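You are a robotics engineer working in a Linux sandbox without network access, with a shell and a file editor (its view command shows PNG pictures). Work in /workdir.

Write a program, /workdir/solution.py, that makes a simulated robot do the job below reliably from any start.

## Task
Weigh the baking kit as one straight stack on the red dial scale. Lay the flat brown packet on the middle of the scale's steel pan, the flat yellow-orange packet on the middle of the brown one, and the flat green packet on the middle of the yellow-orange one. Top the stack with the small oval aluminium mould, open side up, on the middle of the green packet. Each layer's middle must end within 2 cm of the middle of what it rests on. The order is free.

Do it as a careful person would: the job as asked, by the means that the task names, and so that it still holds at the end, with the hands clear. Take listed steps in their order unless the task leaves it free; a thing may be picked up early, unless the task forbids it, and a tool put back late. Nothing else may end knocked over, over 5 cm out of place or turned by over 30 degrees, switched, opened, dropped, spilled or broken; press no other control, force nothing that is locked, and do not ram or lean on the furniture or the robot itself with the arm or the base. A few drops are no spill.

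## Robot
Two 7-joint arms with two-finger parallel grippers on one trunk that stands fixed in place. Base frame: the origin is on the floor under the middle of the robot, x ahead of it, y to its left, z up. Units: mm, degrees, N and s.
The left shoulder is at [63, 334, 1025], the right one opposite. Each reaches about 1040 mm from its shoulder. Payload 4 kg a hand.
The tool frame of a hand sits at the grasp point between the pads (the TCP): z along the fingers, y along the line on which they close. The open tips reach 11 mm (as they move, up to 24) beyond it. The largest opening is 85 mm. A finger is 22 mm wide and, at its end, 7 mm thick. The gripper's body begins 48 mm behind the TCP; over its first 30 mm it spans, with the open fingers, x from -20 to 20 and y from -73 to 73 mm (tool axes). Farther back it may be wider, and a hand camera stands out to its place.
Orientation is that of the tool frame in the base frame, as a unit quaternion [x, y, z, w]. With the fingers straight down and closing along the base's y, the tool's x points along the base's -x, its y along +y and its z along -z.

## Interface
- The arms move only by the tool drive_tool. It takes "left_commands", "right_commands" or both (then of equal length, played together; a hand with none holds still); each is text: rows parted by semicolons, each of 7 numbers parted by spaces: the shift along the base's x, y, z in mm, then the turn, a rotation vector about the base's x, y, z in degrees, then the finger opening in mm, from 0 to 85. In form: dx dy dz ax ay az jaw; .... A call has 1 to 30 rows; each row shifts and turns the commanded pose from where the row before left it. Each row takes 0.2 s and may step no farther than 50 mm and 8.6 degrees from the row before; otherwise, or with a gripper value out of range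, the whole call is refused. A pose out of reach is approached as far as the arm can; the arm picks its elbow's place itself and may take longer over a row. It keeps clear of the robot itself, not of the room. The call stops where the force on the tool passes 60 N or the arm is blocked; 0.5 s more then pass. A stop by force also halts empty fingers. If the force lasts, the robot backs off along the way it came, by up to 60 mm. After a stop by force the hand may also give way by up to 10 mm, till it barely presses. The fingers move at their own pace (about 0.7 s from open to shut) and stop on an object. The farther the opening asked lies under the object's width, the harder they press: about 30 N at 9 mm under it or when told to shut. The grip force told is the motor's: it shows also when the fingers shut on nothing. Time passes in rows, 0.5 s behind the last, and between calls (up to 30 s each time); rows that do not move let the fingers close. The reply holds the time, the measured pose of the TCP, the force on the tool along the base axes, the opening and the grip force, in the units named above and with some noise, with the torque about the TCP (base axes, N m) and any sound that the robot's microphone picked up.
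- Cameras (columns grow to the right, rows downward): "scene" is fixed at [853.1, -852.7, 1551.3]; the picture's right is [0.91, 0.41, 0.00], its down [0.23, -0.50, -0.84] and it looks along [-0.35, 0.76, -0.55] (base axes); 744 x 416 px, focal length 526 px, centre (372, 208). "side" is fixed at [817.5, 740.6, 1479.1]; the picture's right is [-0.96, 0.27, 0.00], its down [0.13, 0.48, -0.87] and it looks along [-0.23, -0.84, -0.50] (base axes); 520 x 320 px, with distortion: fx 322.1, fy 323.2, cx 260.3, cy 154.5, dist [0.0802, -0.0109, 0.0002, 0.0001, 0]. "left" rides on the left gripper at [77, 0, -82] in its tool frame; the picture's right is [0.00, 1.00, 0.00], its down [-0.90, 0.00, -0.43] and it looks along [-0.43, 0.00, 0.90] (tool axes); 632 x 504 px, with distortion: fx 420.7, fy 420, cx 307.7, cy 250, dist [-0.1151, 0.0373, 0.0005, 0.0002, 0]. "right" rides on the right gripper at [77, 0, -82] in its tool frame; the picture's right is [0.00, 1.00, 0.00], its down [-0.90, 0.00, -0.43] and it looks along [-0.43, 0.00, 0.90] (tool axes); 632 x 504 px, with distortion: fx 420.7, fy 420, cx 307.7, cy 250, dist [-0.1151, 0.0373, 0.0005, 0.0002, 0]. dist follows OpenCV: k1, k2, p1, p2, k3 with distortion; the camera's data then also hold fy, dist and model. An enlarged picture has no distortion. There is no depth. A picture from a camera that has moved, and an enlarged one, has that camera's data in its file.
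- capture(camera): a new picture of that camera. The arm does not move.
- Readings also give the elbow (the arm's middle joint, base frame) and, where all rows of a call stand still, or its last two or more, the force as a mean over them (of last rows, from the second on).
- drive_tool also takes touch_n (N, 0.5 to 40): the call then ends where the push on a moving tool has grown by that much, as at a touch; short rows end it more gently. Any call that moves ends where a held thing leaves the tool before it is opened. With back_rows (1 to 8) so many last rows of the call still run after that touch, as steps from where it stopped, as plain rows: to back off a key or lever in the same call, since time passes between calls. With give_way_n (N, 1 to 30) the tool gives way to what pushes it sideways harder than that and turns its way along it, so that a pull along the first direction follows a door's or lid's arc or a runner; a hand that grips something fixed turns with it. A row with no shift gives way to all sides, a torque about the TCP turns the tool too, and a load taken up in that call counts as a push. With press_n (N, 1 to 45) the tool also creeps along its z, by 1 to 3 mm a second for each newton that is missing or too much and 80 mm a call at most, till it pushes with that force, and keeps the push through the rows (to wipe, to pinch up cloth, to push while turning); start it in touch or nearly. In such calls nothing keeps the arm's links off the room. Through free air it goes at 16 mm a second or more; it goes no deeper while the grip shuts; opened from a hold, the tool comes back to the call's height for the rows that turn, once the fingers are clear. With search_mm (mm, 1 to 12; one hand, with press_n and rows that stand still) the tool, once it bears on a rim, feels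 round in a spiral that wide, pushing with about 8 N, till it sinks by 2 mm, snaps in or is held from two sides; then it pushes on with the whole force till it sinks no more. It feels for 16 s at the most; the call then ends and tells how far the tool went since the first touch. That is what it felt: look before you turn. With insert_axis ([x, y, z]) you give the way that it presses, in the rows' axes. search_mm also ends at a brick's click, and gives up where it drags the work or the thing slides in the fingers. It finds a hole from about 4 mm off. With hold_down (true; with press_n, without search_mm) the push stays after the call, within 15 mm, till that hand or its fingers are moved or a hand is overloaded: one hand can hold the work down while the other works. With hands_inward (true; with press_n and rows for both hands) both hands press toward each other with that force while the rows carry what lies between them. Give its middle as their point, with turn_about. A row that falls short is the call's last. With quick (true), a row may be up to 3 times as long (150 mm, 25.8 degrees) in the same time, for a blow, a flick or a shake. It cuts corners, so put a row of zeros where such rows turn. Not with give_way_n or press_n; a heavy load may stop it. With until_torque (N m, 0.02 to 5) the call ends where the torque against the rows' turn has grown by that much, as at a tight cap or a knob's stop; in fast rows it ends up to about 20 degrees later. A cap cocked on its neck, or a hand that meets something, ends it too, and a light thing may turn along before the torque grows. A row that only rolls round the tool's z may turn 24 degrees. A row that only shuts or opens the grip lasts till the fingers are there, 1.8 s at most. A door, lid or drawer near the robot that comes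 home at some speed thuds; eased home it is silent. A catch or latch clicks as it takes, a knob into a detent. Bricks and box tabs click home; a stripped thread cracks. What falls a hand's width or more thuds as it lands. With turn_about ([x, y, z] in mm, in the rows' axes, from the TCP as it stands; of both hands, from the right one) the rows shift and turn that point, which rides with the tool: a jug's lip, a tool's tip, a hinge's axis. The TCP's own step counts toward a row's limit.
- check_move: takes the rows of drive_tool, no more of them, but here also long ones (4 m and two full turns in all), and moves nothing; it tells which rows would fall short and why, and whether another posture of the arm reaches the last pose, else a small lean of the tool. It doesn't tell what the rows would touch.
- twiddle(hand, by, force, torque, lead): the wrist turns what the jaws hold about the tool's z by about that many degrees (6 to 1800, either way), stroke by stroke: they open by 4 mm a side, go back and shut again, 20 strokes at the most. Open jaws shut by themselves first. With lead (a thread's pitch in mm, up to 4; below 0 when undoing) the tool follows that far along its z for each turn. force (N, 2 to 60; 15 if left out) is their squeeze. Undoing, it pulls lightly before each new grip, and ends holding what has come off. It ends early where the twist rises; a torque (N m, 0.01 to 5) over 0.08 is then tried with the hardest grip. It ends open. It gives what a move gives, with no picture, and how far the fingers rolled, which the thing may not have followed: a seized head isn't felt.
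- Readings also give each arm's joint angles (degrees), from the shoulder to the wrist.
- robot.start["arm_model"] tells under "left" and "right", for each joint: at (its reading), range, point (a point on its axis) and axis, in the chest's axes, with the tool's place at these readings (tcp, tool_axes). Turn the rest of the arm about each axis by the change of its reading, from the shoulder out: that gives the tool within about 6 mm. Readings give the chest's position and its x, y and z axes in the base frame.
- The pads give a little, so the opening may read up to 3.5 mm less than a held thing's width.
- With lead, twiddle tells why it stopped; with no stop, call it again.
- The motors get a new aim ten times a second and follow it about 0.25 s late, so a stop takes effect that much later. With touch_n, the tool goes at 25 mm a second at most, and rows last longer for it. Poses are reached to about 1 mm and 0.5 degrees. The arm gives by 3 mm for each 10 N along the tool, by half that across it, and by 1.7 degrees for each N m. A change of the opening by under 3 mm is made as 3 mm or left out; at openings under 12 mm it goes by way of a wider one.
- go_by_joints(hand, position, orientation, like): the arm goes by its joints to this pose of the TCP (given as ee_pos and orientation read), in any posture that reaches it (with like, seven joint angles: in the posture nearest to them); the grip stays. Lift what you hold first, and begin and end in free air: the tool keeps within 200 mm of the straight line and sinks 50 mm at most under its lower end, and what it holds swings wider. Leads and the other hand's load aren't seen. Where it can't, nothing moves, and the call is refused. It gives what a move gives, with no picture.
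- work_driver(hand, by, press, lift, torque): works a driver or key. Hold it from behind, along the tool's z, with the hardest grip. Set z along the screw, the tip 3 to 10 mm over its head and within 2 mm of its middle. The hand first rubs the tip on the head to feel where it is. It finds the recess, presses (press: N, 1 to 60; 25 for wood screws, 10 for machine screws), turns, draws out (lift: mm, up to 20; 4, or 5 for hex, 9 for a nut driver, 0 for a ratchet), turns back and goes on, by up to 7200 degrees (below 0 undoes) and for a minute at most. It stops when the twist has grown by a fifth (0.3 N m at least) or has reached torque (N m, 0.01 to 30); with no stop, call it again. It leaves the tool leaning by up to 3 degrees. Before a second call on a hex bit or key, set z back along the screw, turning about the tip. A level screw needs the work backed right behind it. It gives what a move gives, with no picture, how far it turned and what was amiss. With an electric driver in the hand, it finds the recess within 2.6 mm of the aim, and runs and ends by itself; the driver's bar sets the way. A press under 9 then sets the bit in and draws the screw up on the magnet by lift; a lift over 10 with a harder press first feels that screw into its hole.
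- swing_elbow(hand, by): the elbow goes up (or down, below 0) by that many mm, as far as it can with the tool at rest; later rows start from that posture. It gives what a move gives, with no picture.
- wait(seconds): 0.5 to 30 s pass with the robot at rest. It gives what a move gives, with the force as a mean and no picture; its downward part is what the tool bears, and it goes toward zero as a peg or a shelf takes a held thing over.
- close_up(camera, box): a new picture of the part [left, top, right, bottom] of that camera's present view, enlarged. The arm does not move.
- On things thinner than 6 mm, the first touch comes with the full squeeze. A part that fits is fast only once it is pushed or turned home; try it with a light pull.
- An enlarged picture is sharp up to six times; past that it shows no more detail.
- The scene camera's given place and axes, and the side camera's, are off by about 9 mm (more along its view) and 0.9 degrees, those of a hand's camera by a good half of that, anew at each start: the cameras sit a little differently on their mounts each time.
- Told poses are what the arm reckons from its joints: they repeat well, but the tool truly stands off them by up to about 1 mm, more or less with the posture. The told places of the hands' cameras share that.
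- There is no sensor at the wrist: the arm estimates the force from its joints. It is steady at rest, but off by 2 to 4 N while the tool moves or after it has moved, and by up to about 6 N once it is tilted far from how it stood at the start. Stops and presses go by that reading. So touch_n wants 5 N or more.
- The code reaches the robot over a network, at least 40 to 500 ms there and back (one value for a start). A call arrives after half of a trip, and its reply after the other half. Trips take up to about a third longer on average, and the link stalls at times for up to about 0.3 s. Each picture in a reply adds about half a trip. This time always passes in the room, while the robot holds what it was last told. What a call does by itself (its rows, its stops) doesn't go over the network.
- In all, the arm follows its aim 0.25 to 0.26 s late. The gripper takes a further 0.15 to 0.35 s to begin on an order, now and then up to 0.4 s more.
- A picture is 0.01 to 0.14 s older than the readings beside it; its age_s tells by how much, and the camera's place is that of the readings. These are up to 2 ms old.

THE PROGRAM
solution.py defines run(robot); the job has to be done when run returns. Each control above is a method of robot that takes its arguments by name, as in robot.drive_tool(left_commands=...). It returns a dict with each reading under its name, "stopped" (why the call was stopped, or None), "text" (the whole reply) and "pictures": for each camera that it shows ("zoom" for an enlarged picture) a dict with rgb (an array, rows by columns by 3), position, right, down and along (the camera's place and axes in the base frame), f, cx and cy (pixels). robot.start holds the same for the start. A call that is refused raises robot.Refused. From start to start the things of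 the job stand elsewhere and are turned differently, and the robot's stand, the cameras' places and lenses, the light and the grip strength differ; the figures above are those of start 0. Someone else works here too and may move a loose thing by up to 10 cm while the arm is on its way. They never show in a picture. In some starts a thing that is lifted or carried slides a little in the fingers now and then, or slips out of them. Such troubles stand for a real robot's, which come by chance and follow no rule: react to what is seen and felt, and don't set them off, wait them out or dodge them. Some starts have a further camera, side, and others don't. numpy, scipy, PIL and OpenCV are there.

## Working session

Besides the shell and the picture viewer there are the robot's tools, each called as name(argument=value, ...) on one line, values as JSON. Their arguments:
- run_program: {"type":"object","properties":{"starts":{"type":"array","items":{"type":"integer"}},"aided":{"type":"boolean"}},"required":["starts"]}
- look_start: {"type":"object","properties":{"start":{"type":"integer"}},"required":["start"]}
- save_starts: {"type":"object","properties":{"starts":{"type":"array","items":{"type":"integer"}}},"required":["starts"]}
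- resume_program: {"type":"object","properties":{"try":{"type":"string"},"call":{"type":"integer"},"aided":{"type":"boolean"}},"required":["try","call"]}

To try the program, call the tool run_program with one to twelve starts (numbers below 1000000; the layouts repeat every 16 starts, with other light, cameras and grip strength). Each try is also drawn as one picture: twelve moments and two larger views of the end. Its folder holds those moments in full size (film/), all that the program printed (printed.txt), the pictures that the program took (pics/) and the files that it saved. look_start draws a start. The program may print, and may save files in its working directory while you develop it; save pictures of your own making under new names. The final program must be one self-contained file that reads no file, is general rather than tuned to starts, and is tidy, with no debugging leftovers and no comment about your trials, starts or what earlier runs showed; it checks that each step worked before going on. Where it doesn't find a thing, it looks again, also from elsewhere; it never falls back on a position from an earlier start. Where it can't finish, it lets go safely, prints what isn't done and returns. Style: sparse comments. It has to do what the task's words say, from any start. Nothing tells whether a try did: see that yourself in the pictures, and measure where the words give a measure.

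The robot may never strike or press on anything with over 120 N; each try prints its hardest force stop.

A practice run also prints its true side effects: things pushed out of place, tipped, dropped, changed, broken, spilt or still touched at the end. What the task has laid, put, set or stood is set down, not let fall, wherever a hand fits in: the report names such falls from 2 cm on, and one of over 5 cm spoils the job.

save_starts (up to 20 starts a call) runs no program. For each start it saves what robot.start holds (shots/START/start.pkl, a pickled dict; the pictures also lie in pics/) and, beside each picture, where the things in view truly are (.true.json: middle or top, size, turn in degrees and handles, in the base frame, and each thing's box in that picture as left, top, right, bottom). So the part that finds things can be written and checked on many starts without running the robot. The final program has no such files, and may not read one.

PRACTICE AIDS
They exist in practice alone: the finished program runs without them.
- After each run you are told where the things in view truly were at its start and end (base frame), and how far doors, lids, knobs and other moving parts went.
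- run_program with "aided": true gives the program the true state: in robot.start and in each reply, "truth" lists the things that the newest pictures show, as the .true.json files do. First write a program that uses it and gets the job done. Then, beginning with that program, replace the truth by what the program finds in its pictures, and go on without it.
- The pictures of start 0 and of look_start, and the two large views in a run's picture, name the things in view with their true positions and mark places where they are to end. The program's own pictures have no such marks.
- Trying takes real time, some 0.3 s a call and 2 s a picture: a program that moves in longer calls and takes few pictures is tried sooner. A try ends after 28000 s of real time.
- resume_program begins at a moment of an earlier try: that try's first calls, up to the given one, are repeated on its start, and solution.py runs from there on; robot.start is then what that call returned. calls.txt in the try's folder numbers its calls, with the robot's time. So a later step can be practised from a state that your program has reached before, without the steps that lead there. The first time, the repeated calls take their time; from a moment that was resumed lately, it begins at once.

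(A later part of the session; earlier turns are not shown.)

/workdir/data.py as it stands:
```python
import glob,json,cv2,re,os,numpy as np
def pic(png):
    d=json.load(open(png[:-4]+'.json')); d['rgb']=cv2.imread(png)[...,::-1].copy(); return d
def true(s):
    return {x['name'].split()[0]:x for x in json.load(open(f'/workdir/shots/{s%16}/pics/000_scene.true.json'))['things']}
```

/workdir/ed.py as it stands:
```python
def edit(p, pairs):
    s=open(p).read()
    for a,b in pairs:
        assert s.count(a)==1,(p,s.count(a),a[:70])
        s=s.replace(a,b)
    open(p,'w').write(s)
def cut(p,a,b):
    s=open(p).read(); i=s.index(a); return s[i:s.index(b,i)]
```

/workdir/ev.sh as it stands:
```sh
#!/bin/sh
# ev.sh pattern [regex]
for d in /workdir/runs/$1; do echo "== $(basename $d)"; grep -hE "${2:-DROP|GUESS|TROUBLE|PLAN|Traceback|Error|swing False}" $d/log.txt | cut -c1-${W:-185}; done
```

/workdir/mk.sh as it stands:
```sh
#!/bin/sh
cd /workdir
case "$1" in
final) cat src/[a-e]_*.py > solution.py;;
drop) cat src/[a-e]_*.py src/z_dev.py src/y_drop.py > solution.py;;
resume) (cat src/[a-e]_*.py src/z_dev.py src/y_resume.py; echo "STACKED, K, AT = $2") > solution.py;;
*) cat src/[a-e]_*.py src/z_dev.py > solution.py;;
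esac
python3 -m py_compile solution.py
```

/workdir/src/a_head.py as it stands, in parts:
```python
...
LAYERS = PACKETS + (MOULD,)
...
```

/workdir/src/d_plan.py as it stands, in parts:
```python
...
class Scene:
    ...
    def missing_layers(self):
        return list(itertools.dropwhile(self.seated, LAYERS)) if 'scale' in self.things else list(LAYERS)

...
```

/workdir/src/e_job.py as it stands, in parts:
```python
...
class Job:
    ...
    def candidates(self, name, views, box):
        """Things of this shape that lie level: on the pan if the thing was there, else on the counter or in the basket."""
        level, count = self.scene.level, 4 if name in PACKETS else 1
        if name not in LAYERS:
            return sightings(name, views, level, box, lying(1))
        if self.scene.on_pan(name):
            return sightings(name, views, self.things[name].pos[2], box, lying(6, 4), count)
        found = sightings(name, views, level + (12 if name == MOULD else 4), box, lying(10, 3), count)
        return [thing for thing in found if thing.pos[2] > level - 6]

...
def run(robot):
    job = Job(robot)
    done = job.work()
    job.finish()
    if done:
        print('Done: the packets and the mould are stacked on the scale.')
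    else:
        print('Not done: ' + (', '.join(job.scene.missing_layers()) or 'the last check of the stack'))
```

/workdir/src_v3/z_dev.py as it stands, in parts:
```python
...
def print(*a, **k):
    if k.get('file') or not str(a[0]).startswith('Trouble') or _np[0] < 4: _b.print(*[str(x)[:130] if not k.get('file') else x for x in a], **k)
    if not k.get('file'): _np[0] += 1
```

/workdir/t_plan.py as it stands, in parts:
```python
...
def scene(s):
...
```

```bash
cd /workdir && python3 - <<'E'
from ed import *
edit('src/e_job.py',[
('''        """Things of this shape that lie level: on the pan if the thing was there, else on the counter or in the basket."""''',
 '''        """Level things of this shape: on the pan if the thing was there, else on the counter or in the basket."""'''),
('''        print('Not done: ' + (', '.join(job.scene.missing_layers()) or 'the last check of the stack'))
''','''        print('Not done. Not seen in place on the scale: ' + ', '.join(job.scene.missing_layers() or LAYERS))
'''),
])
E
./mk.sh
```

```text
(no output)
```

run_program(starts=[100,101,102,103,104,105,106,107,108,109,110,111], aided=false)

```text
start 100: the program ran to its end; ended at 287 s after 167 calls; force stops 0; side effects: none; picture: runs/019_start100/film.png
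truly, at the start (base frame, mm): cornstarch packet middle [607.0, -307.0, 886.0], turned 0.0 degrees; dial scale pan top [810.0, -250.0, 1080.0], turned -90.0 degrees; muscovado packet middle [636.0, -196.0, 886.0], turned 0.0 degrees; pandan packet middle [839.0, 79.0, 886.0], turned 0.0 degrees; llanera mould middle [740.0, 308.0, 916.0], turned 0.0 degrees
truly, at the end (base frame, mm): cornstarch packet middle [810.0, -250.0, 1086.0], turned 90.0 degrees; dial scale pan top [810.0, -250.0, 1079.0], turned -90.0 degrees; muscovado packet middle [810.0, -249.0, 1098.0], turned -91.0 degrees; pandan packet middle [810.0, -250.0, 1110.0], turned -91.0 degrees; llanera mould middle [809.0, -251.0, 1135.0], turned 0.0 degrees; scale pan middle [810.0, -250.0, 1079.0], slid to 1.2 (shut -3.0, open 24.0); wooden kitchen sign middle [896.0, 593.0, 1083.0], turned -10.0 degrees; turf mat middle [750.0, 558.0, 886.0], turned 0.0 degrees; rattan basket middle [740.0, 308.0, 933.0], turned -6.0 degrees; ribbed canister middle [675.0, 788.0, 1004.0], turned 0.0 degrees; dial scale middle [807.0, -250.0, 962.0], turned -90.0 degrees; ribbed canister middle [780.0, 788.0, 1004.0], turned 0.0 degrees
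truly, parts that move: scale pan slides from -3 (shut) to 24 (open) mm: -0 at the start, -0 to 3.5 on the way, 1.2 at the end
Done: the packets and the mould are stacked on the scale.

start 101: the program ran to its end; ended at 239 s after 140 calls; force stops 0; side effects: none; picture: runs/019_start101/film.png
truly, at the start (base frame, mm): cornstarch packet middle [644.0, -299.0, 886.0], turned 0.0 degrees; dial scale pan top [810.0, -300.0, 1080.0], turned -90.0 degrees; muscovado packet middle [519.0, -343.0, 886.0], turned 0.0 degrees; pandan packet middle [686.0, -96.0, 886.0], turned 0.0 degrees; llanera mould middle [771.0, 180.0, 916.0], turned 0.0 degrees
truly, at the end (base frame, mm): cornstarch packet middle [810.0, -299.0, 1086.0], turned 90.0 degrees; dial scale pan top [810.0, -300.0, 1079.0], turned -90.0 degrees; muscovado packet middle [810.0, -299.0, 1098.0], turned 90.0 degrees; pandan packet middle [810.0, -299.0, 1110.0], turned -90.0 degrees; llanera mould middle [808.0, -299.0, 1135.0], turned -1.0 degrees; scale pan middle [810.0, -300.0, 1079.0], slid to 1.2 (shut -3.0, open 24.0); ribbed canister middle [706.0, 660.0, 1004.0], turned 0.0 degrees; ribbed canister middle [811.0, 660.0, 1004.0], turned 0.0 degrees; dial scale middle [807.0, -300.0, 962.0], turned -90.0 degrees; wooden kitchen sign middle [927.0, 465.0, 1083.0], turned -10.0 degrees; turf mat middle [781.0, 430.0, 886.0], turned 0.0 degrees
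truly, parts that move: scale pan slides from -3 (shut) to 24 (open) mm: -0 at the start, -0 to 4.1 on the way, 1.2 at the end
Done: the packets and the mould are stacked on the scale.

start 102: the program ran to its end; ended at 243 s after 151 calls; force stops 0; side effects: none; picture: runs/019_start102/film.png
truly, at the start (base frame, mm): cornstarch packet middle [688.0, -151.0, 886.0], turned 0.0 degrees; dial scale pan top [810.0, -250.0, 1080.0], turned -90.0 degrees; muscovado packet middle [544.0, -113.0, 886.0], turned 0.0 degrees; pandan packet middle [740.0, 15.0, 886.0], turned 0.0 degrees; llanera mould middle [671.0, 230.0, 916.0], turned 0.0 degrees
truly, at the end (base frame, mm): cornstarch packet middle [809.0, -249.0, 1086.0], turned -91.0 degrees; dial scale pan top [810.0, -250.0, 1079.0], turned -90.0 degrees; muscovado packet middle [808.0, -249.0, 1098.0], turned -91.0 degrees; pandan packet middle [809.0, -249.0, 1110.0], turned -91.0 degrees; llanera mould middle [807.0, -248.0, 1135.0], turned -1.0 degrees; wooden kitchen sign middle [827.0, 515.0, 1083.0], turned -10.0 degrees; scale pan middle [810.0, -250.0, 1079.0], slid to 1.2 (shut -3.0, open 24.0); turf mat middle [681.0, 480.0, 886.0], turned 0.0 degrees; dial scale middle [807.0, -250.0, 962.0], turned -90.0 degrees; rattan basket middle [671.0, 230.0, 933.0], turned -6.0 degrees
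truly, parts that move: scale pan slides from -3 (shut) to 24 (open) mm: -0 at the start, -0 to 4.1 on the way, 1.2 at the end
Done: the packets and the mould are stacked on the scale.

start 103: the program ran to its end; ended at 402 s after 264 calls; force stops 0; side effects: none; picture: runs/019_start103/film.png
truly, at the start (base frame, mm): cornstarch packet middle [663.0, -381.0, 886.0], turned 0.0 degrees; dial scale pan top [810.0, -200.0, 1080.0], turned -90.0 degrees; muscovado packet middle [637.0, -63.0, 886.0], turned 0.0 degrees; pandan packet middle [757.0, -25.0, 886.0], turned 0.0 degrees; llanera mould middle [740.0, 320.0, 916.0], turned 0.0 degrees
truly, at the end (base frame, mm): cornstarch packet middle [809.0, -201.0, 1086.0], turned -90.0 degrees; dial scale pan top [810.0, -200.0, 1079.0], turned -90.0 degrees; muscovado packet middle [809.0, -201.0, 1098.0], turned -90.0 degrees; pandan packet middle [808.0, -202.0, 1110.0], turned -90.0 degrees; llanera mould middle [808.0, -201.0, 1135.0], turned 0.0 degrees; scale pan middle [810.0, -200.0, 1079.0], slid to 1.2 (shut -3.0, open 24.0); rattan basket middle [740.0, 320.0, 933.0], turned -6.0 degrees; wooden kitchen sign middle [896.0, 605.0, 1083.0], turned -10.0 degrees; turf mat middle [750.0, 570.0, 886.0], turned 0.0 degrees; ribbed canister middle [675.0, 800.0, 1004.0], turned 0.0 degrees; dial scale middle [807.0, -200.0, 962.0], turned -90.0 degrees; ribbed canister middle [780.0, 800.0, 1004.0], turned 0.0 degrees
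truly, parts that move: scale pan slides from -3 (shut) to 24 (open) mm: -0 at the start, -0 to 4 on the way, 1.2 at the end
Trouble: the right hand did not get there: stopped in row 6 (right hand): the held thing left the tool; the commanded pose is now 
Trouble: the right hand did not get there: stopped in row 8 (right hand): the held thing left the tool; the commanded pose is now 
Trouble: the right hand did not get there: stopped in row 12 (right hand): the held thing left the tool; the commanded pose is now
Trouble: the right hand did not get there: stopped in row 8 (right hand): the held thing left the tool; the commanded pose is now 
Done: the packets and the mould are stacked on the scale.

start 104: the program ran to its end; ended at 416 s after 214 calls; force stops 0; side effects: none; picture: runs/019_start104/film.png
truly, at the start (base frame, mm): cornstarch packet middle [630.0, -468.0, 886.0], turned 0.0 degrees; dial scale pan top [810.0, -250.0, 1080.0], turned -90.0 degrees; muscovado packet middle [680.0, -140.0, 886.0], turned 0.0 degrees; pandan packet middle [792.0, -107.0, 886.0], turned 0.0 degrees; llanera mould middle [740.0, 272.0, 916.0], turned 0.0 degrees
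truly, at the end (base frame, mm): cornstarch packet middle [811.0, -249.0, 1086.0], turned 90.0 degrees; dial scale pan top [810.0, -250.0, 1079.0], turned -90.0 degrees; muscovado packet middle [811.0, -249.0, 1098.0], turned -91.0 degrees; pandan packet middle [812.0, -248.0, 1110.0], turned -91.0 degrees; llanera mould middle [812.0, -249.0, 1135.0], turned 0.0 degrees; scale pan middle [810.0, -250.0, 1079.0], slid to 1.2 (shut -3.0, open 24.0); ribbed canister middle [675.0, 752.0, 1004.0], turned 0.0 degrees; wooden kitchen sign middle [896.0, 557.0, 1083.0], turned -10.0 degrees; turf mat middle [750.0, 522.0, 886.0], turned 0.0 degrees; dial scale middle [807.0, -250.0, 962.0], turned -90.0 degrees; ribbed canister middle [780.0, 752.0, 1004.0], turned 0.0 degrees; rattan basket middle [740.0, 272.0, 933.0], turned -6.0 degrees
truly, parts that move: scale pan slides from -3 (shut) to 24 (open) mm: -0 at the start, -0 to 4.9 on the way, 1.2 at the end
Trouble: the right hand did not get there: stopped in row 10 (right hand): the held thing left the tool; the commanded pose is now
Trouble: the right hand did not get there: stopped in row 11 (right hand): the held thing left the tool; the commanded pose is now
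Done: the packets and the mould are stacked on the scale.

start 105: the program ran to its end; ended at 277 s after 177 calls; force stops 0; side effects: none; picture: runs/019_start105/film.png
truly, at the start (base frame, mm): cornstarch packet middle [571.0, -338.0, 886.0], turned 0.0 degrees; dial scale pan top [810.0, -200.0, 1080.0], turned -90.0 degrees; muscovado packet middle [497.0, -168.0, 886.0], turned 0.0 degrees; pandan packet middle [661.0, -47.0, 886.0], turned 0.0 degrees; llanera mould middle [740.0, 386.0, 916.0], turned 0.0 degrees
truly, at the end (base frame, mm): cornstarch packet middle [809.0, -200.0, 1086.0], turned 89.0 degrees; dial scale pan top [810.0, -200.0, 1079.0], turned -90.0 degrees; muscovado packet middle [808.0, -201.0, 1098.0], turned -91.0 degrees; pandan packet middle [809.0, -201.0, 1110.0], turned -91.0 degrees; llanera mould middle [807.0, -200.0, 1135.0], turned -1.0 degrees; rattan basket middle [740.0, 386.0, 933.0], turned -6.0 degrees; scale pan middle [810.0, -200.0, 1079.0], slid to 1.2 (shut -3.0, open 24.0); turf mat middle [750.0, 636.0, 886.0], turned 0.0 degrees; wooden kitchen sign middle [896.0, 671.0, 1083.0], turned -10.0 degrees; dial scale middle [807.0, -200.0, 962.0], turned -90.0 degrees
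truly, parts that move: scale pan slides from -3 (shut) to 24 (open) mm: -0 at the start, -0.4 to 4 on the way, 1.2 at the end
Trouble: the fingers missed the green packet
Done: the packets and the mould are stacked on the scale.

start 106: the program ran to its end; ended at 313 s after 183 calls; force stops 0; side effects: none; picture: runs/019_start106/film.png
truly, at the start (base frame, mm): cornstarch packet middle [772.0, -206.0, 886.0], turned 0.0 degrees; dial scale pan top [810.0, -50.0, 1080.0], turned -90.0 degrees; muscovado packet middle [560.0, 61.0, 886.0], turned 0.0 degrees; pandan packet middle [698.0, 215.0, 886.0], turned 0.0 degrees; llanera mould middle [694.0, 430.0, 916.0], turned 0.0 degrees
truly, at the end (base frame, mm): cornstarch packet middle [808.0, -50.0, 1086.0], turned -90.0 degrees; dial scale pan top [810.0, -50.0, 1079.0], turned -90.0 degrees; muscovado packet middle [806.0, -49.0, 1098.0], turned -91.0 degrees; pandan packet middle [808.0, -49.0, 1110.0], turned -91.0 degrees; llanera mould middle [807.0, -49.0, 1135.0], turned -2.0 degrees; rattan basket middle [694.0, 430.0, 933.0], turned -6.0 degrees; wooden kitchen sign middle [850.0, 715.0, 1083.0], turned -10.0 degrees; turf mat middle [704.0, 680.0, 886.0], turned 0.0 degrees
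truly, parts that move: scale pan slides from -3 (shut) to 24 (open) mm: -0 at the start, -0 to 3.9 on the way, 1.2 at the end
Trouble: the right hand did not get there: stopped in row 7 (right hand): the held thing left the tool; the commanded pose is now 
Done: the packets and the mould are stacked on the scale.

start 107: the program ran to its end; ended at 733 s after 415 calls; force stops 0; side effects: none; picture: runs/019_start107/film.png
truly, at the start (base frame, mm): cornstarch packet middle [754.0, -376.0, 886.0], turned 0.0 degrees; dial scale pan top [810.0, -200.0, 1080.0], turned -90.0 degrees; muscovado packet middle [496.0, -218.0, 886.0], turned 0.0 degrees; pandan packet middle [552.0, 47.0, 886.0], turned 0.0 degrees; llanera mould middle [771.0, 280.0, 916.0], turned 0.0 degrees
truly, at the end (base frame, mm): cornstarch packet middle [809.0, -200.0, 1087.0], turned -90.0 degrees; dial scale pan top [810.0, -200.0, 1080.0], turned -90.0 degrees; muscovado packet middle [684.0, -227.0, 886.0], turned -174.0 degrees; pandan packet middle [552.0, 47.0, 886.0], turned 0.0 degrees; llanera mould middle [771.0, 280.0, 916.0], turned 0.0 degrees; scale pan middle [810.0, -200.0, 1080.0], slid to 0.3 (shut -3.0, open 24.0); ribbed canister middle [706.0, 760.0, 1004.0], turned 0.0 degrees; turf mat middle [781.0, 530.0, 886.0], turned 0.0 degrees; wooden kitchen sign middle [927.0, 565.0, 1083.0], turned -10.0 degrees; rattan basket middle [771.0, 280.0, 933.0], turned -6.0 degrees; ribbed canister middle [811.0, 760.0, 1004.0], turned 0.0 degrees; dial scale middle [807.0, -200.0, 962.0], turned -90.0 degrees
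truly, parts that move: scale pan slides from -3 (shut) to 24 (open) mm: -0 at the start, -0 to 3 on the way, 0.3 at the end
Trouble: the right hand did not get there: stopped in row 18 (right hand): the held thing left the tool; the commanded pose is now
Trouble: no hand can get at the yellow packet
Trouble: no hand can get at the yellow packet
Trouble: no hand can get at the yellow packet
Not done. Not seen in place on the scale: yellow packet, green packet, mould

start 108: the program ran to its end; ended at 310 s after 160 calls; force stops 0; side effects: none; picture: runs/019_start108/film.png
truly, at the start (base frame, mm): cornstarch packet middle [707.0, -394.0, 886.0], turned 0.0 degrees; dial scale pan top [810.0, -250.0, 1080.0], turned -90.0 degrees; muscovado packet middle [504.0, -191.0, 886.0], turned 0.0 degrees; pandan packet middle [687.0, -157.0, 886.0], turned 0.0 degrees; llanera mould middle [740.0, 282.0, 916.0], turned 0.0 degrees
truly, at the end (base frame, mm): cornstarch packet middle [810.0, -249.0, 1086.0], turned -90.0 degrees; dial scale pan top [810.0, -250.0, 1079.0], turned -90.0 degrees; muscovado packet middle [811.0, -249.0, 1098.0], turned -90.0 degrees; pandan packet middle [811.0, -249.0, 1110.0], turned -90.0 degrees; llanera mould middle [810.0, -249.0, 1135.0], turned 0.0 degrees; scale pan middle [810.0, -250.0, 1079.0], slid to 1.2 (shut -3.0, open 24.0); wooden kitchen sign middle [896.0, 567.0, 1083.0], turned -10.0 degrees; ribbed canister middle [675.0, 762.0, 1004.0], turned 0.0 degrees; turf mat middle [750.0, 532.0, 886.0], turned 0.0 degrees; rattan basket middle [740.0, 282.0, 933.0], turned -6.0 degrees; dial scale middle [807.0, -250.0, 962.0], turned -90.0 degrees; ribbed canister middle [780.0, 762.0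, 1004.0], turned 0.0 degrees
truly, parts that move: scale pan slides from -3 (shut) to 24 (open) mm: -0 at the start, -0 to 4.9 on the way, 1.2 at the end
Trouble: something is in the way at the brown packet
Done: the packets and the mould are stacked on the scale.

start 109: the program ran to its end; ended at 357 s after 189 calls; force stops 0; side effects: none; picture: runs/019_start109/film.png
truly, at the start (base frame, mm): cornstarch packet middle [529.0, -430.0, 886.0], turned 0.0 degrees; dial scale pan top [810.0, -250.0, 1080.0], turned -90.0 degrees; muscovado packet middle [649.0, -187.0, 886.0], turned 0.0 degrees; pandan packet middle [777.0, -28.0, 886.0], turned 0.0 degrees; llanera mould middle [693.0, 230.0, 916.0], turned 0.0 degrees
truly, at the end (base frame, mm): cornstarch packet middle [810.0, -250.0, 1086.0], turned 90.0 degrees; dial scale pan top [810.0, -250.0, 1079.0], turned -90.0 degrees; muscovado packet middle [811.0, -250.0, 1098.0], turned -90.0 degrees; pandan packet middle [809.0, -251.0, 1110.0], turned -91.0 degrees; llanera mould middle [809.0, -248.0, 1135.0], turned 0.0 degrees; wooden kitchen sign middle [849.0, 515.0, 1083.0], turned -10.0 degrees; scale pan middle [810.0, -250.0, 1079.0], slid to 1.2 (shut -3.0, open 24.0); turf mat middle [703.0, 480.0, 886.0], turned 0.0 degrees; dial scale middle [807.0, -250.0, 962.0], turned -90.0 degrees; rattan basket middle [693.0, 230.0, 933.0], turned -6.0 degrees
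truly, parts that move: scale pan slides from -3 (shut) to 24 (open) mm: -0 at the start, -0 to 4.2 on the way, 1.2 at the end
Trouble: the right hand did not get there: stopped in row 6 (right hand): the held thing left the tool; the commanded pose is now 
Trouble: the right hand did not get there: stopped in row 12 (right hand): the held thing left the tool; the commanded pose is now
Done: the packets and the mould are stacked on the scale.

start 110: the program ran to its end; ended at 332 s after 240 calls; force stops 0; side effects: none; picture: runs/019_start110/film.png
truly, at the start (base frame, mm): cornstarch packet middle [499.0, -438.0, 886.0], turned 0.0 degrees; dial scale pan top [810.0, -250.0, 1080.0], turned -90.0 degrees; muscovado packet middle [557.0, -220.0, 886.0], turned 0.0 degrees; pandan packet middle [645.0, -41.0, 886.0], turned 0.0 degrees; llanera mould middle [800.0, 230.0, 916.0], turned 0.0 degrees
truly, at the end (base frame, mm): cornstarch packet middle [813.0, -251.0, 1086.0], turned 90.0 degrees; dial scale pan top [810.0, -250.0, 1079.0], turned -90.0 degrees; muscovado packet middle [815.0, -250.0, 1098.0], turned -91.0 degrees; pandan packet middle [813.0, -250.0, 1110.0], turned -91.0 degrees; llanera mould middle [815.0, -249.0, 1135.0], turned -2.0 degrees; scale pan middle [810.0, -250.0, 1079.0], slid to 1.2 (shut -3.0, open 24.0); dial scale middle [807.0, -250.0, 962.0], turned -90.0 degrees; turf mat middle [810.0, 480.0, 886.0], turned 0.0 degrees; wooden kitchen sign middle [956.0, 515.0, 1083.0], turned -10.0 degrees
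truly, parts that move: scale pan slides from -3 (shut) to 24 (open) mm: -0 at the start, -0 to 4.2 on the way, 1.2 at the end
Done: the packets and the mould are stacked on the scale.

start 111: the program ran to its end; ended at 492 s after 270 calls; force stops 0; side effects: none; picture: runs/019_start111/film.png
truly, at the start (base frame, mm): cornstarch packet middle [537.0, -248.0, 886.0], turned 0.0 degrees; dial scale pan top [810.0, -300.0, 1080.0], turned -90.0 degrees; muscovado packet middle [615.0, -251.0, 886.0], turned 0.0 degrees; pandan packet middle [665.0, 36.0, 886.0], turned 0.0 degrees; llanera mould middle [740.0, 305.0, 916.0], turned 0.0 degrees
truly, at the end (base frame, mm): cornstarch packet middle [810.0, -300.0, 1086.0], turned -90.0 degrees; dial scale pan top [810.0, -300.0, 1079.0], turned -90.0 degrees; muscovado packet middle [809.0, -299.0, 1098.0], turned 90.0 degrees; pandan packet middle [809.0, -298.0, 1110.0], turned -90.0 degrees; llanera mould middle [808.0, -299.0, 1135.0], turned 0.0 degrees; scale pan middle [810.0, -300.0, 1079.0], slid to 1.2 (shut -3.0, open 24.0); dial scale middle [807.0, -300.0, 962.0], turned -90.0 degrees; wooden kitchen sign middle [896.0, 590.0, 1083.0], turned -10.0 degrees; turf mat middle [750.0, 555.0, 886.0], turned 0.0 degrees; rattan basket middle [740.0, 305.0, 933.0], turned -6.0 degrees; ribbed canister middle [675.0, 785.0, 1004.0], turned 0.0 degrees; ribbed canister middle [780.0, 785.0, 1004.0], turned 0.0 degrees
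truly, parts that move: scale pan slides from -3 (shut) to 24 (open) mm: -0 at the start, -0 to 4.5 on the way, 1.2 at the end
Trouble: the fingers missed the brown packet
Trouble: the right hand did not get there: stopped in row 6 (right hand): the held thing left the tool; the commanded pose is now 
Trouble: the right hand did not get there: stopped in row 7 (right hand): the held thing left the tool; the commanded pose is now 
Trouble: the right hand did not get there: stopped in row 8 (right hand): the held thing left the tool; the commanded pose is now 
Done: the packets and the mould are stacked on the scale.
```

```bash
cd /workdir && W=230 ./ev.sh '019_start107' 'GUESS|TROUBLE|PLAN|Traceback|NOTE (yellow|scale)|SURVEY' | head -40
```

```text
== 019_start107
[27] NOTE scale [ 808.6 -201.   874.9] yaw 0.2 lean 0.0 s0.97
[27] NOTE yellow packet [ 496.1 -220.3  877.4] yaw -89.8 lean 0.0 s1.00
[27] SURVEY level 876.7851908701826 front 448.0 {'right': [3.37, -1.01, -1.89, 0.34, -0.01, 0.47], 'left': [0.63, 0.7, 7.26, -0.59, 0.05, 0.33]} [[0.88, 0.84, 0.81], [1.05, 1.05, 1.02]]
[27] PLAN ('brown packet', True) drag right c52 [ 751.2 -377.7  915.7   30.3   30.    -0. ] 26.0 26.0 (array([ 683. , -350.7,  876.8]), -89.67390640281525)
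[38] PLAN ('brown packet', True) stack right c2 [ 685.9 -358.8  900.4   89.7   42.    -0. ] 74.0 55.0 None
[50] NOTE scale [ 809.1 -200.5  875.2] yaw 0.1 lean 0.0 s0.98
[63] NOTE scale [ 807.4 -200.5  877.4] yaw 0.1 lean 0.0 s0.68
[63] PLAN ('yellow packet', True) stack right c1 [ 496.2 -226.7  903.3   90.2   42.    -0. ] 74.0 55.0 None
[66] NOTE yellow packet [ 513.3 -273.3  874.2] yaw -88.9 lean 0.9 s1.00
[66] PLAN ('yellow packet', True) stack right c1 [ 513.5 -280.1  897.8   91.1   42.8    0.2] 74.0 55.0 None
[69] NOTE yellow packet [ 516.4 -284.3  874. ] yaw -89.3 lean 0.7 s1.00
[69] PLAN ('yellow packet', True) stack right c1 [ 516.4 -278.2  897.8  -89.3   41.3   -0.2] 74.0 55.0 None
[74] NOTE yellow packet [ 514.7 -284.8  873.8] yaw -89.4 lean 0.8 s1.00
[83] TROUBLE the right hand did not get there: stopped in row 18 (right hand): the held thing left the tool; the commanded pose is now the measured one
[101] GUESS 4 views ['yellow packet [ 683.3 -227.6  875.4] yaw -83.3 lean 0.4 s1.65'] [1.65, 1.65, 1.65, 1.65, 1.64]
[101] NOTE yellow packet [ 683.3 -227.6  875.4] yaw -83.3 lean 0.4 s1.65
[101] TROUBLE no hand can get at the yellow packet
[113] GUESS 4 views ['yellow packet [ 683.6 -227.6  875.4] yaw -83.4 lean 0.3 s1.65'] [1.65, 1.64, 1.64, 1.64, 1.64]
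[113] NOTE yellow packet [ 683.6 -227.6  875.4] yaw -83.4 lean 0.3 s1.65
[113] TROUBLE no hand can get at the yellow packet
[125] GUESS 4 views ['yellow packet [ 683.5 -227.8  875.5] yaw -83.4 lean 0.4 s1.65'] [1.65, 1.65, 1.65, 1.65, 1.65]
[125] NOTE yellow packet [ 683.5 -227.8  875.5] yaw -83.4 lean 0.4 s1.65
[125] TROUBLE no hand can get at the yellow packet
[137] GUESS 4 views ['yellow packet [ 683.4 -227.7  875.7] yaw -83.3 lean 0.5 s1.65'] [1.65, 1.65, 1.65, 1.64, 1.64]
[137] NOTE yellow packet [ 683.4 -227.7  875.7] yaw -83.3 lean 0.5 s1.65
[137] TROUBLE no hand can get at the yellow packet
[149] GUESS 4 views ['yellow packet [ 683.5 -227.4  875.1] yaw -83.4 lean 0.3 s1.65'] [1.65, 1.65, 1.65, 1.63, 1.63]
[149] NOTE yellow packet [ 683.5 -227.4  875.1] yaw -83.4 lean 0.3 s1.65
[149] TROUBLE no hand can get at the yellow packet
[161] GUESS 4 views ['yellow packet [ 683.5 -227.6  875.8] yaw -83.3 lean 0.4 s1.64'] [1.64, 1.64, 1.64, 1.63, 1.63]
[161] NOTE yellow packet [ 683.5 -227.6  875.8] yaw -83.3 lean 0.4 s1.64
[161] TROUBLE no hand can get at the yellow packet
[173] GUESS 4 views ['yellow packet [ 683.5 -227.4  875.2] yaw -83.3 lean 0.3 s1.65'] [1.65, 1.65, 1.65, 1.63, 1.63]
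[173] NOTE yellow packet [ 683.5 -227.4  875.2] yaw -83.3 lean 0.3 s1.65
[173] TROUBLE no hand can get at the yellow packet
[185] GUESS 4 views ['yellow packet [ 683.5 -227.6  875.4] yaw -83.4 lean 0.4 s1.64'] [1.64, 1.63, 1.63, 1.63, 1.62]
[185] NOTE yellow packet [ 683.5 -227.6  875.4] yaw -83.4 lean 0.4 s1.64
[185] TROUBLE no hand can get at the yellow packet
[197] GUESS 4 views ['yellow packet [ 683.3 -227.9  875.9] yaw -83.3 lean 0.3 s1.66'] [1.66, 1.66, 1.66, 1.64, 1.64]
```

View /workdir/runs/019_start107/film.png

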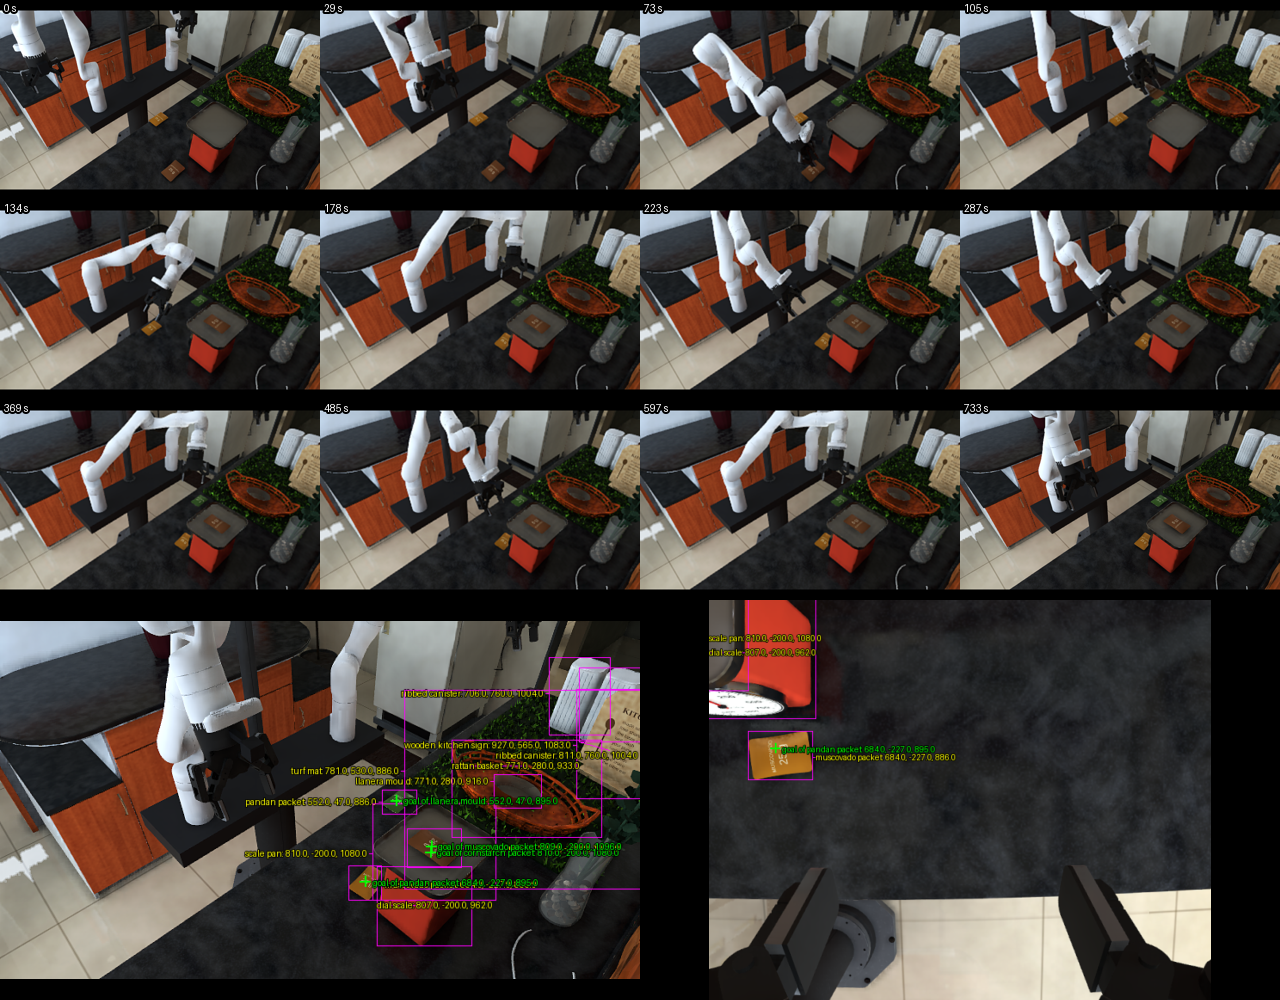

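```bash
cd /workdir && cat t_plan.py; grep -E 'FEEL' runs/019_start107/log.txt | head; grep -E '^\[(7[4-9]|8[0-5])\]' runs/019_start107/log.txt | cut -c1-200
```

```text
import time,pickle,sys
exec(''.join(open(f'/workdir/src/{n}.py').read() for n in ('a_head','b_cam','c_see','d_plan')))
from data import true
np.set_printoptions(precision=0,suppress=True,linewidth=200)
N={'brown packet':'cornstarch','yellow packet':'muscovado','green packet':'pandan','mould':'llanera','scale':'dial','basket':'llanera'}
def tthing(n,T):
    t=T[N[n]]; c=t.get('centre',t.get('top'))
    return flat(n,(c[0],c[1],{'mould':898}.get(n,880)),{'mould':0,'scale':0,'basket':-6}.get(n,90))
def scene(s):
    T=true(s); sc=Scene((0,0,1025)); sc.level=880; sc.things={n:tthing(n,T) for n in N}
    g=Ground.__new__(Ground); cells=np.stack(np.indices(g.SIZE),-1)*g.STEP+g.ORIGIN
    S,B=sc.things['scale'].pos,sc.things['basket'].pos
    pas=(cells[...,0]>470)&(cells[...,1]<B[1]-165)&(cells[...,1]>-700)
    pas|=(cells[...,0]>470)&(cells[...,0]<B[0]-260)
    bare=pas&~((abs(cells[...,0]-S[0]-20)<110)&(abs(cells[...,1]-S[1])<125))
    g.room=cv2.distanceTransform(np.pad(np.uint8(bare),1),cv2.DIST_L2,5)[1:-1,1:-1]*8; g.passable=pas; g.spots=cells[::4,::4][g.room[::4,::4]>70]
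    g.front=470; sc.ground=g; return sc
def play(sc,verbose=True):
    o=[];tot=0
    at={h:np.array([600,SIDE[h]*470,1240,0,22,0.]) for h in HANDS}
    for n in LAYERS:
        for k in range(4):
            t0=time.time(); m=sc.plan(n,True); t=sc.things[n]
            p=placed(m.grip,m.thing); r1=sc.route(m.hand,at[m.hand],backed(p,HOVER),hand_balls(m.grip['opening']))
            held=in_tool(m.thing,p)
            if m.kind=='stack':
                L=layings(held,m.grip); L=L[L['cost']<100]; c,y=sc.stack_costs(m.hand,L,n); k=np.argmin(c+L['cost']); g=sc.seat(n).spun(y[k]); q=placed(L[k],g)
            else: g=m.goal; q=placed(m.grip,g)
            r2=[]
            if m.kind!='drag':
                r2=sc.route(m.hand,raised(p,HOVER),raised(q,HOVER),np.vstack([hand_balls(55 if n in PACKETS else 8),load_balls(held)]),(n,))
            at[m.hand]=backed(q,HOVER); sc.things[n]=g
            o.append('%s %s %s c%.0f h%.0f t%.0f w%.0f%s r%d,%d %.1fs'%(n[:3],m.kind,m.hand[0],m.cost,p[3],p[4],m.grip['opening'],'' if m.kind=='stack' and abs(g.yaw)<1 else ' ->%s y%.0f'%(g.pos[:2],g.yaw),len(r1),len(r2),time.time()-t0))
            if m.kind=='stack': break
    return o
if __name__=='__main__':
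  for s in map(int,sys.argv[1:]):
    try: print(s,' | '.join(play(scene(s))))
    except Trouble as e: print(s,'TROUBLE',e)
[33] FEEL 2.3327504024555745
[43] FEEL 2.8599706218844516
[56] FEEL -4.868036106802263
[77] FEEL 5.871955590399263
[74] NOTE yellow packet [ 514.7 -284.8  873.8] yaw -89.4 lean 0.8 s1.00
[74] RELOC yellow packet True
[75]    drive r [ 514.6 -277.8  933.4  -89.4   41.1   -0.3] w 73.9 0.1 F [1.0, -0.2, 2.1] q [-116, -80, -76, 85, -43, 86, -62] t 136.0   
[76]    drive r [ 514.5 -279.5  898.4  -89.4   41.2    0. ] w 73.9 0.4 F [0.3, -0.4, 3.4] q [-116, -83, -78, 88, -46, 83, -63] t 139.6 {'touch_n': 5.5} stopped in row 15 (right hand): the force on the
[77]    drive r [ 514.8 -279.5  898.4  -89.3   41.2   -0. ] w 73.9 0.1 F [0.6, -0.3, 2.7] q [-116, -82, -78, 87, -46, 83, -63] t 141.1 {'touch_n': 5.5} stopped in row 3 (right hand): the force on the 
[77] FEEL 5.871955590399263
[78]    drive r [ 515.2 -278.4  903.1  -89.3   41.5   -0.3] w 73.9 0.0 F [-0.7, -0.1, 0.3] q [-116, -82, -78, 87, -45, 84, -63] t 142.2   
[79]    drive r [ 515.2 -278.3  903.2  -89.3   41.5   -0.3] w 55.2 27.1 F [-0.5, 0.0, 0.6] q [-116, -82, -78, 87, -45, 84, -63] t 144.1   
[80]    drive r [ 514.5 -278.8  958.8  -89.3   41.5   -0.4] w 55.2 27.2 F [-0.8, -1.1, 1.5] q [-116, -77, -75, 84, -41, 87, -62] t 146.0   
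[81] HELD yellow packet [ 514.7 -286.2  939.2] yaw -91.7 lean 14.0 s0.86 local [-7.5 -0.2 19.6]
[81] >> stack 
[81] ROUTE [[670.0, -206.0, 1195.0, 2.0, 55.0, 2.0]]
[83]    drive r [ 656.4 -213.4 1172.2   -6.2   53.9    1.6] w 49.6 0.0 F [-0.8, 1.1, -0.5] q [-104, -33, -89, 94, -51, 35, 20] t 151.0  stopped in row 18 (right hand): the held thing left the tool; th
[83] TROUBLE the right hand did not get there: stopped in row 18 (right hand): the held thing left the tool; the commanded pose is now the measured one
[83] >> withdraw 
[84]    drive r [ 656.4 -213.2 1172.2   -6.2   54.     1.7] w 49.6 0.0 F [-0.5, 1.3, -0.1] q [-104, -33, -89, 94, -51, 35, 20] t 151.9   
[85]    drive r [ 656.4 -213.2 1172.2   -6.2   54.     1.7] w 74.5 0.0 F [-0.4, 1.1, -0.2] q [-104, -33, -89, 94, -51, 35, 20] t 153.4   
[85] ROUTE [[600.0, -213.0, 1240.0, -0.0, 22.0, 0.0]]
```

```bash
cd /workdir && for s in 105 108 111; do f=runs/019_start$s/log.txt; echo == $s; grep SURVEY $f | cut -c1-170; n=$(grep -nE 'TROUBLE (the fingers|something)' $f | head -1 | cut -d: -f1); sed -n "$((n-13)),$((n))p" $f | grep -v ROUTE | cut -c1-150; sed -n "$n,\$p" $f | grep -m1 GUESS | cut -c1-150; done; W=170 ./ev.sh 019_start110 'GUESS|TROUBLE|PLAN|RELOC.*False|>> (find|over)'
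```

```text
== 105
[27] SURVEY level 877.2346155504306 front 456.0 {'right': [0.34, -1.19, -6.97, -0.19, 0.2, -0.18], 'left': [-0.87, -1.1, 2.55, -0.42, -0.48, -0.07]} [[0.79, 0.77, 0.74], 
[79] RELOC yellow packet True
[79] PLAN ('green packet', True) stack right c21 [661.3 -41.3 902.7  89.6  42.   -0. ] 74.0 55.0 None
[81]    drive r [661.5 -41.8 959.5  89.4  41.9   0.2] w 74.3 0.1 F [-0.3, -1.5, 0.2] q [-9, 54, -38, 62, -12, 60, 81] t 130.1   
[82] NOTE green packet [661.4 -46.5 875.8] yaw -90.1 lean 0.3 s1.00
[82] RELOC green packet True
[83]    drive r [661.4 -37.7 937.   89.9  42.1  -0.2] w 74.3 0.0 F [-1.1, -1.0, -0.4] q [-9, 56, -39, 64, -12, 57, 83] t 132.2   
[84]    drive r [662.1 -39.5 898.1  90.   42.1  -0. ] w 74.3 0.1 F [0.1, 0.4, 1.4] q [-9, 58, -39, 66, -11, 54, 85] t 136.1 {'touch_n': 5.5} stopped i
[84] FEEL 0.3762427401471032
[85]    drive r [660.7 -39.  902.8  89.9  41.6   0.2] w 74.3 0.1 F [0.3, -0.5, 0.1] q [-9, 58, -38, 66, -11, 54, 84] t 137.1   
[86]    drive r [661.6 -38.9 903.   90.   41.7   0.1] w 49.1 0.1 F [0.3, -0.4, -0.5] q [-9, 58, -38, 66, -11, 54, 84] t 138.6   
[87]    drive r [661.6 -38.9 903.   90.   41.7   0.1] w 74.3 0.1 F [0.3, -0.4, -0.4] q [-9, 58, -38, 66, -11, 54, 84] t 139.8   
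[88]    drive r [661.1 -38.7 958.4  90.   41.7   0.1] w 74.3 0.2 F [-0.8, -1.8, 0.1] q [-8, 54, -38, 62, -12, 60, 81] t 141.7   
[88] TROUBLE the fingers missed the green packet
[102] GUESS 4 views ['green packet [620.5 -90.3 877.3] yaw -89.5 lean 0.1 s1.79'] [1.79, 1.79, 1.79, 1.77, 1.77]
== 108
[27] SURVEY level 879.9525275273843 front 456.0 {'right': [-3.46, -3.83, 1.68, 0.15, -0.14, -0.49], 'left': [1.7, -0.04, 3.25, 0.17, 0.01, 0.04]} [[0.8, 0.8, 0.78], [0.76
[27] NOTE green packet [ 687.7 -157.4  880.5] yaw -90.0 lean 0.0 s1.00
[27] NOTE yellow packet [ 504.3 -191.4  879.3] yaw -89.9 lean 0.0 s1.00
[27] NOTE mould [740.6 281.7 897.7] yaw 0.8 lean 0.8 s1.00
[27] SURVEY level 879.9525275273843 front 456.0 {'right': [-3.46, -3.83, 1.68, 0.15, -0.14, -0.49], 'left': [1.7, -0.04, 3.25, 0.17, 0.01, 0.04]} [[0.
[27] PLAN ('brown packet', True) stack right c25 [ 707.8 -397.9  904.1   90.    35.    -0. ] 74.0 55.0 None
[29]    drive r [ 707.9 -397.3  958.8   90.3   35.1    0.1] w 74.2 0.0 F [-0.8, -0.7, 1.2] q [-28, 69, -48, 23, 9, 100, 96] t 72.8   
[30] NOTE brown packet [ 707.5 -394.4  880. ] yaw -90.0 lean 0.0 s1.00
[30] RELOC brown packet True
[31]    drive r [ 707.5 -397.6  940.    90.    34.8   -0.3] w 74.2 0.0 F [0.9, -0.7, -0.5] q [-30, 69, -48, 28, 9, 96, 97] t 75.5   
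[32]    drive r [ 707.6 -397.7  910.6   89.9   34.8   -0.2] w 74.2 0.3 F [-1.7, 0.8, 3.0] q [-31, 70, -47, 32, 9, 92, 98] t 78.8 {'touch_n': 5.5} stop
[33]    drive r [ 707.6 -397.4  910.6   90.    34.9   -0.2] w 74.2 0.3 F [-1.2, 1.6, 1.0] q [-31, 70, -47, 32, 9, 92, 98] t 80.4 {'touch_n': 5.5} stop
[33] FEEL 11.890360827757943
[33] TROUBLE something is in the way at the brown packet
[47] GUESS 4 views ['brown packet [ 649.4 -384.9  879.7] yaw -90.7 lean 0.1 s1.81'] [1.81, 1.81, 1.81, 1.81, 1.79]
== 111
[27] SURVEY level 879.0590979307414 front 448.0 {'right': [-1.4, 4.27, -3.93, -0.23, 0.16, 0.18], 'left': [5.07, -3.23, 2.52, 0.18, -0.04, 0.09]} [[0.83, 0.89, 0.92], [0.
[27] PLAN ('brown packet', True) stack right c19 [ 537.4 -254.7  902.7   89.7   42.    -0. ] 65.0 55.0 None
[29]    drive r [ 537.6 -254.6  957.4   89.7   41.9   -0.3] w 74.4 0.1 F [-1.8, 0.6, -1.1] q [-47, 48, -57, 90, -4, 59, 93] t 68.8   
[30] NOTE brown packet [ 537.5 -247.8  878.6] yaw -89.9 lean 0.2 s1.00
[30] RELOC brown packet True
[31]    drive r [ 537.6 -254.6  957.5   89.6   41.8   -0.3] w 65.2 0.1 F [-1.8, 0.7, -1.1] q [-47, 48, -57, 90, -4, 59, 93] t 70.9   
[32]    drive r [ 537.5 -254.3  937.3   90.2   42.2    0. ] w 65.2 0.1 F [-2.1, 0.3, -0.7] q [-46, 50, -56, 91, -3, 58, 94] t 72.2   
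[33]    drive r [ 538.3 -254.   900.3   90.1   41.8   -0. ] w 65.2 0.2 F [-2.8, 0.6, -0.2] q [-46, 53, -54, 93, -2, 53, 95] t 76.4 {'touch_n': 5.5} st
[33] FEEL 0.5622211265192278
[34]    drive r [ 536.8 -254.2  902.8   90.1   42.1    0.5] w 65.2 0.0 F [-0.3, -0.3, -2.0] q [-46, 53, -54, 92, -2, 54, 95] t 77.5   
[35]    drive r [ 536.7 -254.2  903.1   90.1   42.1    0.5] w 49.2 0.1 F [-0.1, -0.4, -1.9] q [-46, 53, -54, 93, -2, 54, 95] t 79.2   
[36]    drive r [ 536.7 -254.2  903.1   90.1   42.1    0.5] w 65.2 0.1 F [-0.1, -0.3, -2.1] q [-46, 53, -54, 92, -2, 54, 95] t 80.6   
[37]    drive r [ 537.3 -254.3  959.1   90.2   41.7   -0.1] w 65.2 0.0 F [-1.5, 0.4, -1.3] q [-47, 48, -57, 89, -4, 60, 93] t 82.8   
[37] TROUBLE the fingers missed the brown packet
[51] GUESS 4 views ['brown packet [ 538.9 -195.5  881.2] yaw -96.2 lean 1.1 s1.82'] [1.82, 1.82, 1.82, 1.79, 1.79]
== 019_start110
[1] >> overview 
[27] PLAN ('brown packet', True) stack right c1 [ 499.4 -430.3  906.1  -90.2   42.    -0. ] 74.0 55.0 None
[53] RELOC scale False
[53] >> find_again ['scale']
[65] GUESS 4 views [] []
[74] GUESS 3 views [] []
[74] >> overview 
[102] GUESS 8 views ['scale [ 810.  -247.7  885.5] yaw -0.0 lean 0.0 s2.00'] [2]
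[114] GUESS 4 views ['scale [ 811.  -250.4  881.5] yaw 0.2 lean 0.0 s2.00'] [2]
[114] PLAN ('yellow packet', True) stack right c1 [ 557.7 -224.7  904.1   89.9   42.    -0. ] 74.0 55.0 None
[141] RELOC scale False
[141] >> find_again ['scale']
[153] GUESS 4 views ['scale [ 809.  -248.1  886.3] yaw -0.1 lean 0.0 s2.00'] [2]
[153] PLAN ('green packet', True) stack right c1 [645.8 -44.9 903.9  90.   42.   -0. ] 74.0 55.0 None
[178] PLAN ('mould', True) shift left c88 [796.7 273.8 936.5  -0.2  28.  -13.7] 36.0 7.5 (array([794. , -36. , 880.2]), 0.0)
[199] PLAN ('mould', True) stack right c2 [778.7   5.6 916.3  -0.6  48.  -13.7] 36.0 7.5 None
[226] RELOC scale False
[226] >> find_again ['scale']
[238] GUESS 4 views ['scale [ 809.2 -248.4  884.5] yaw -0.1 lean 0.0 s2.00'] [2]
```

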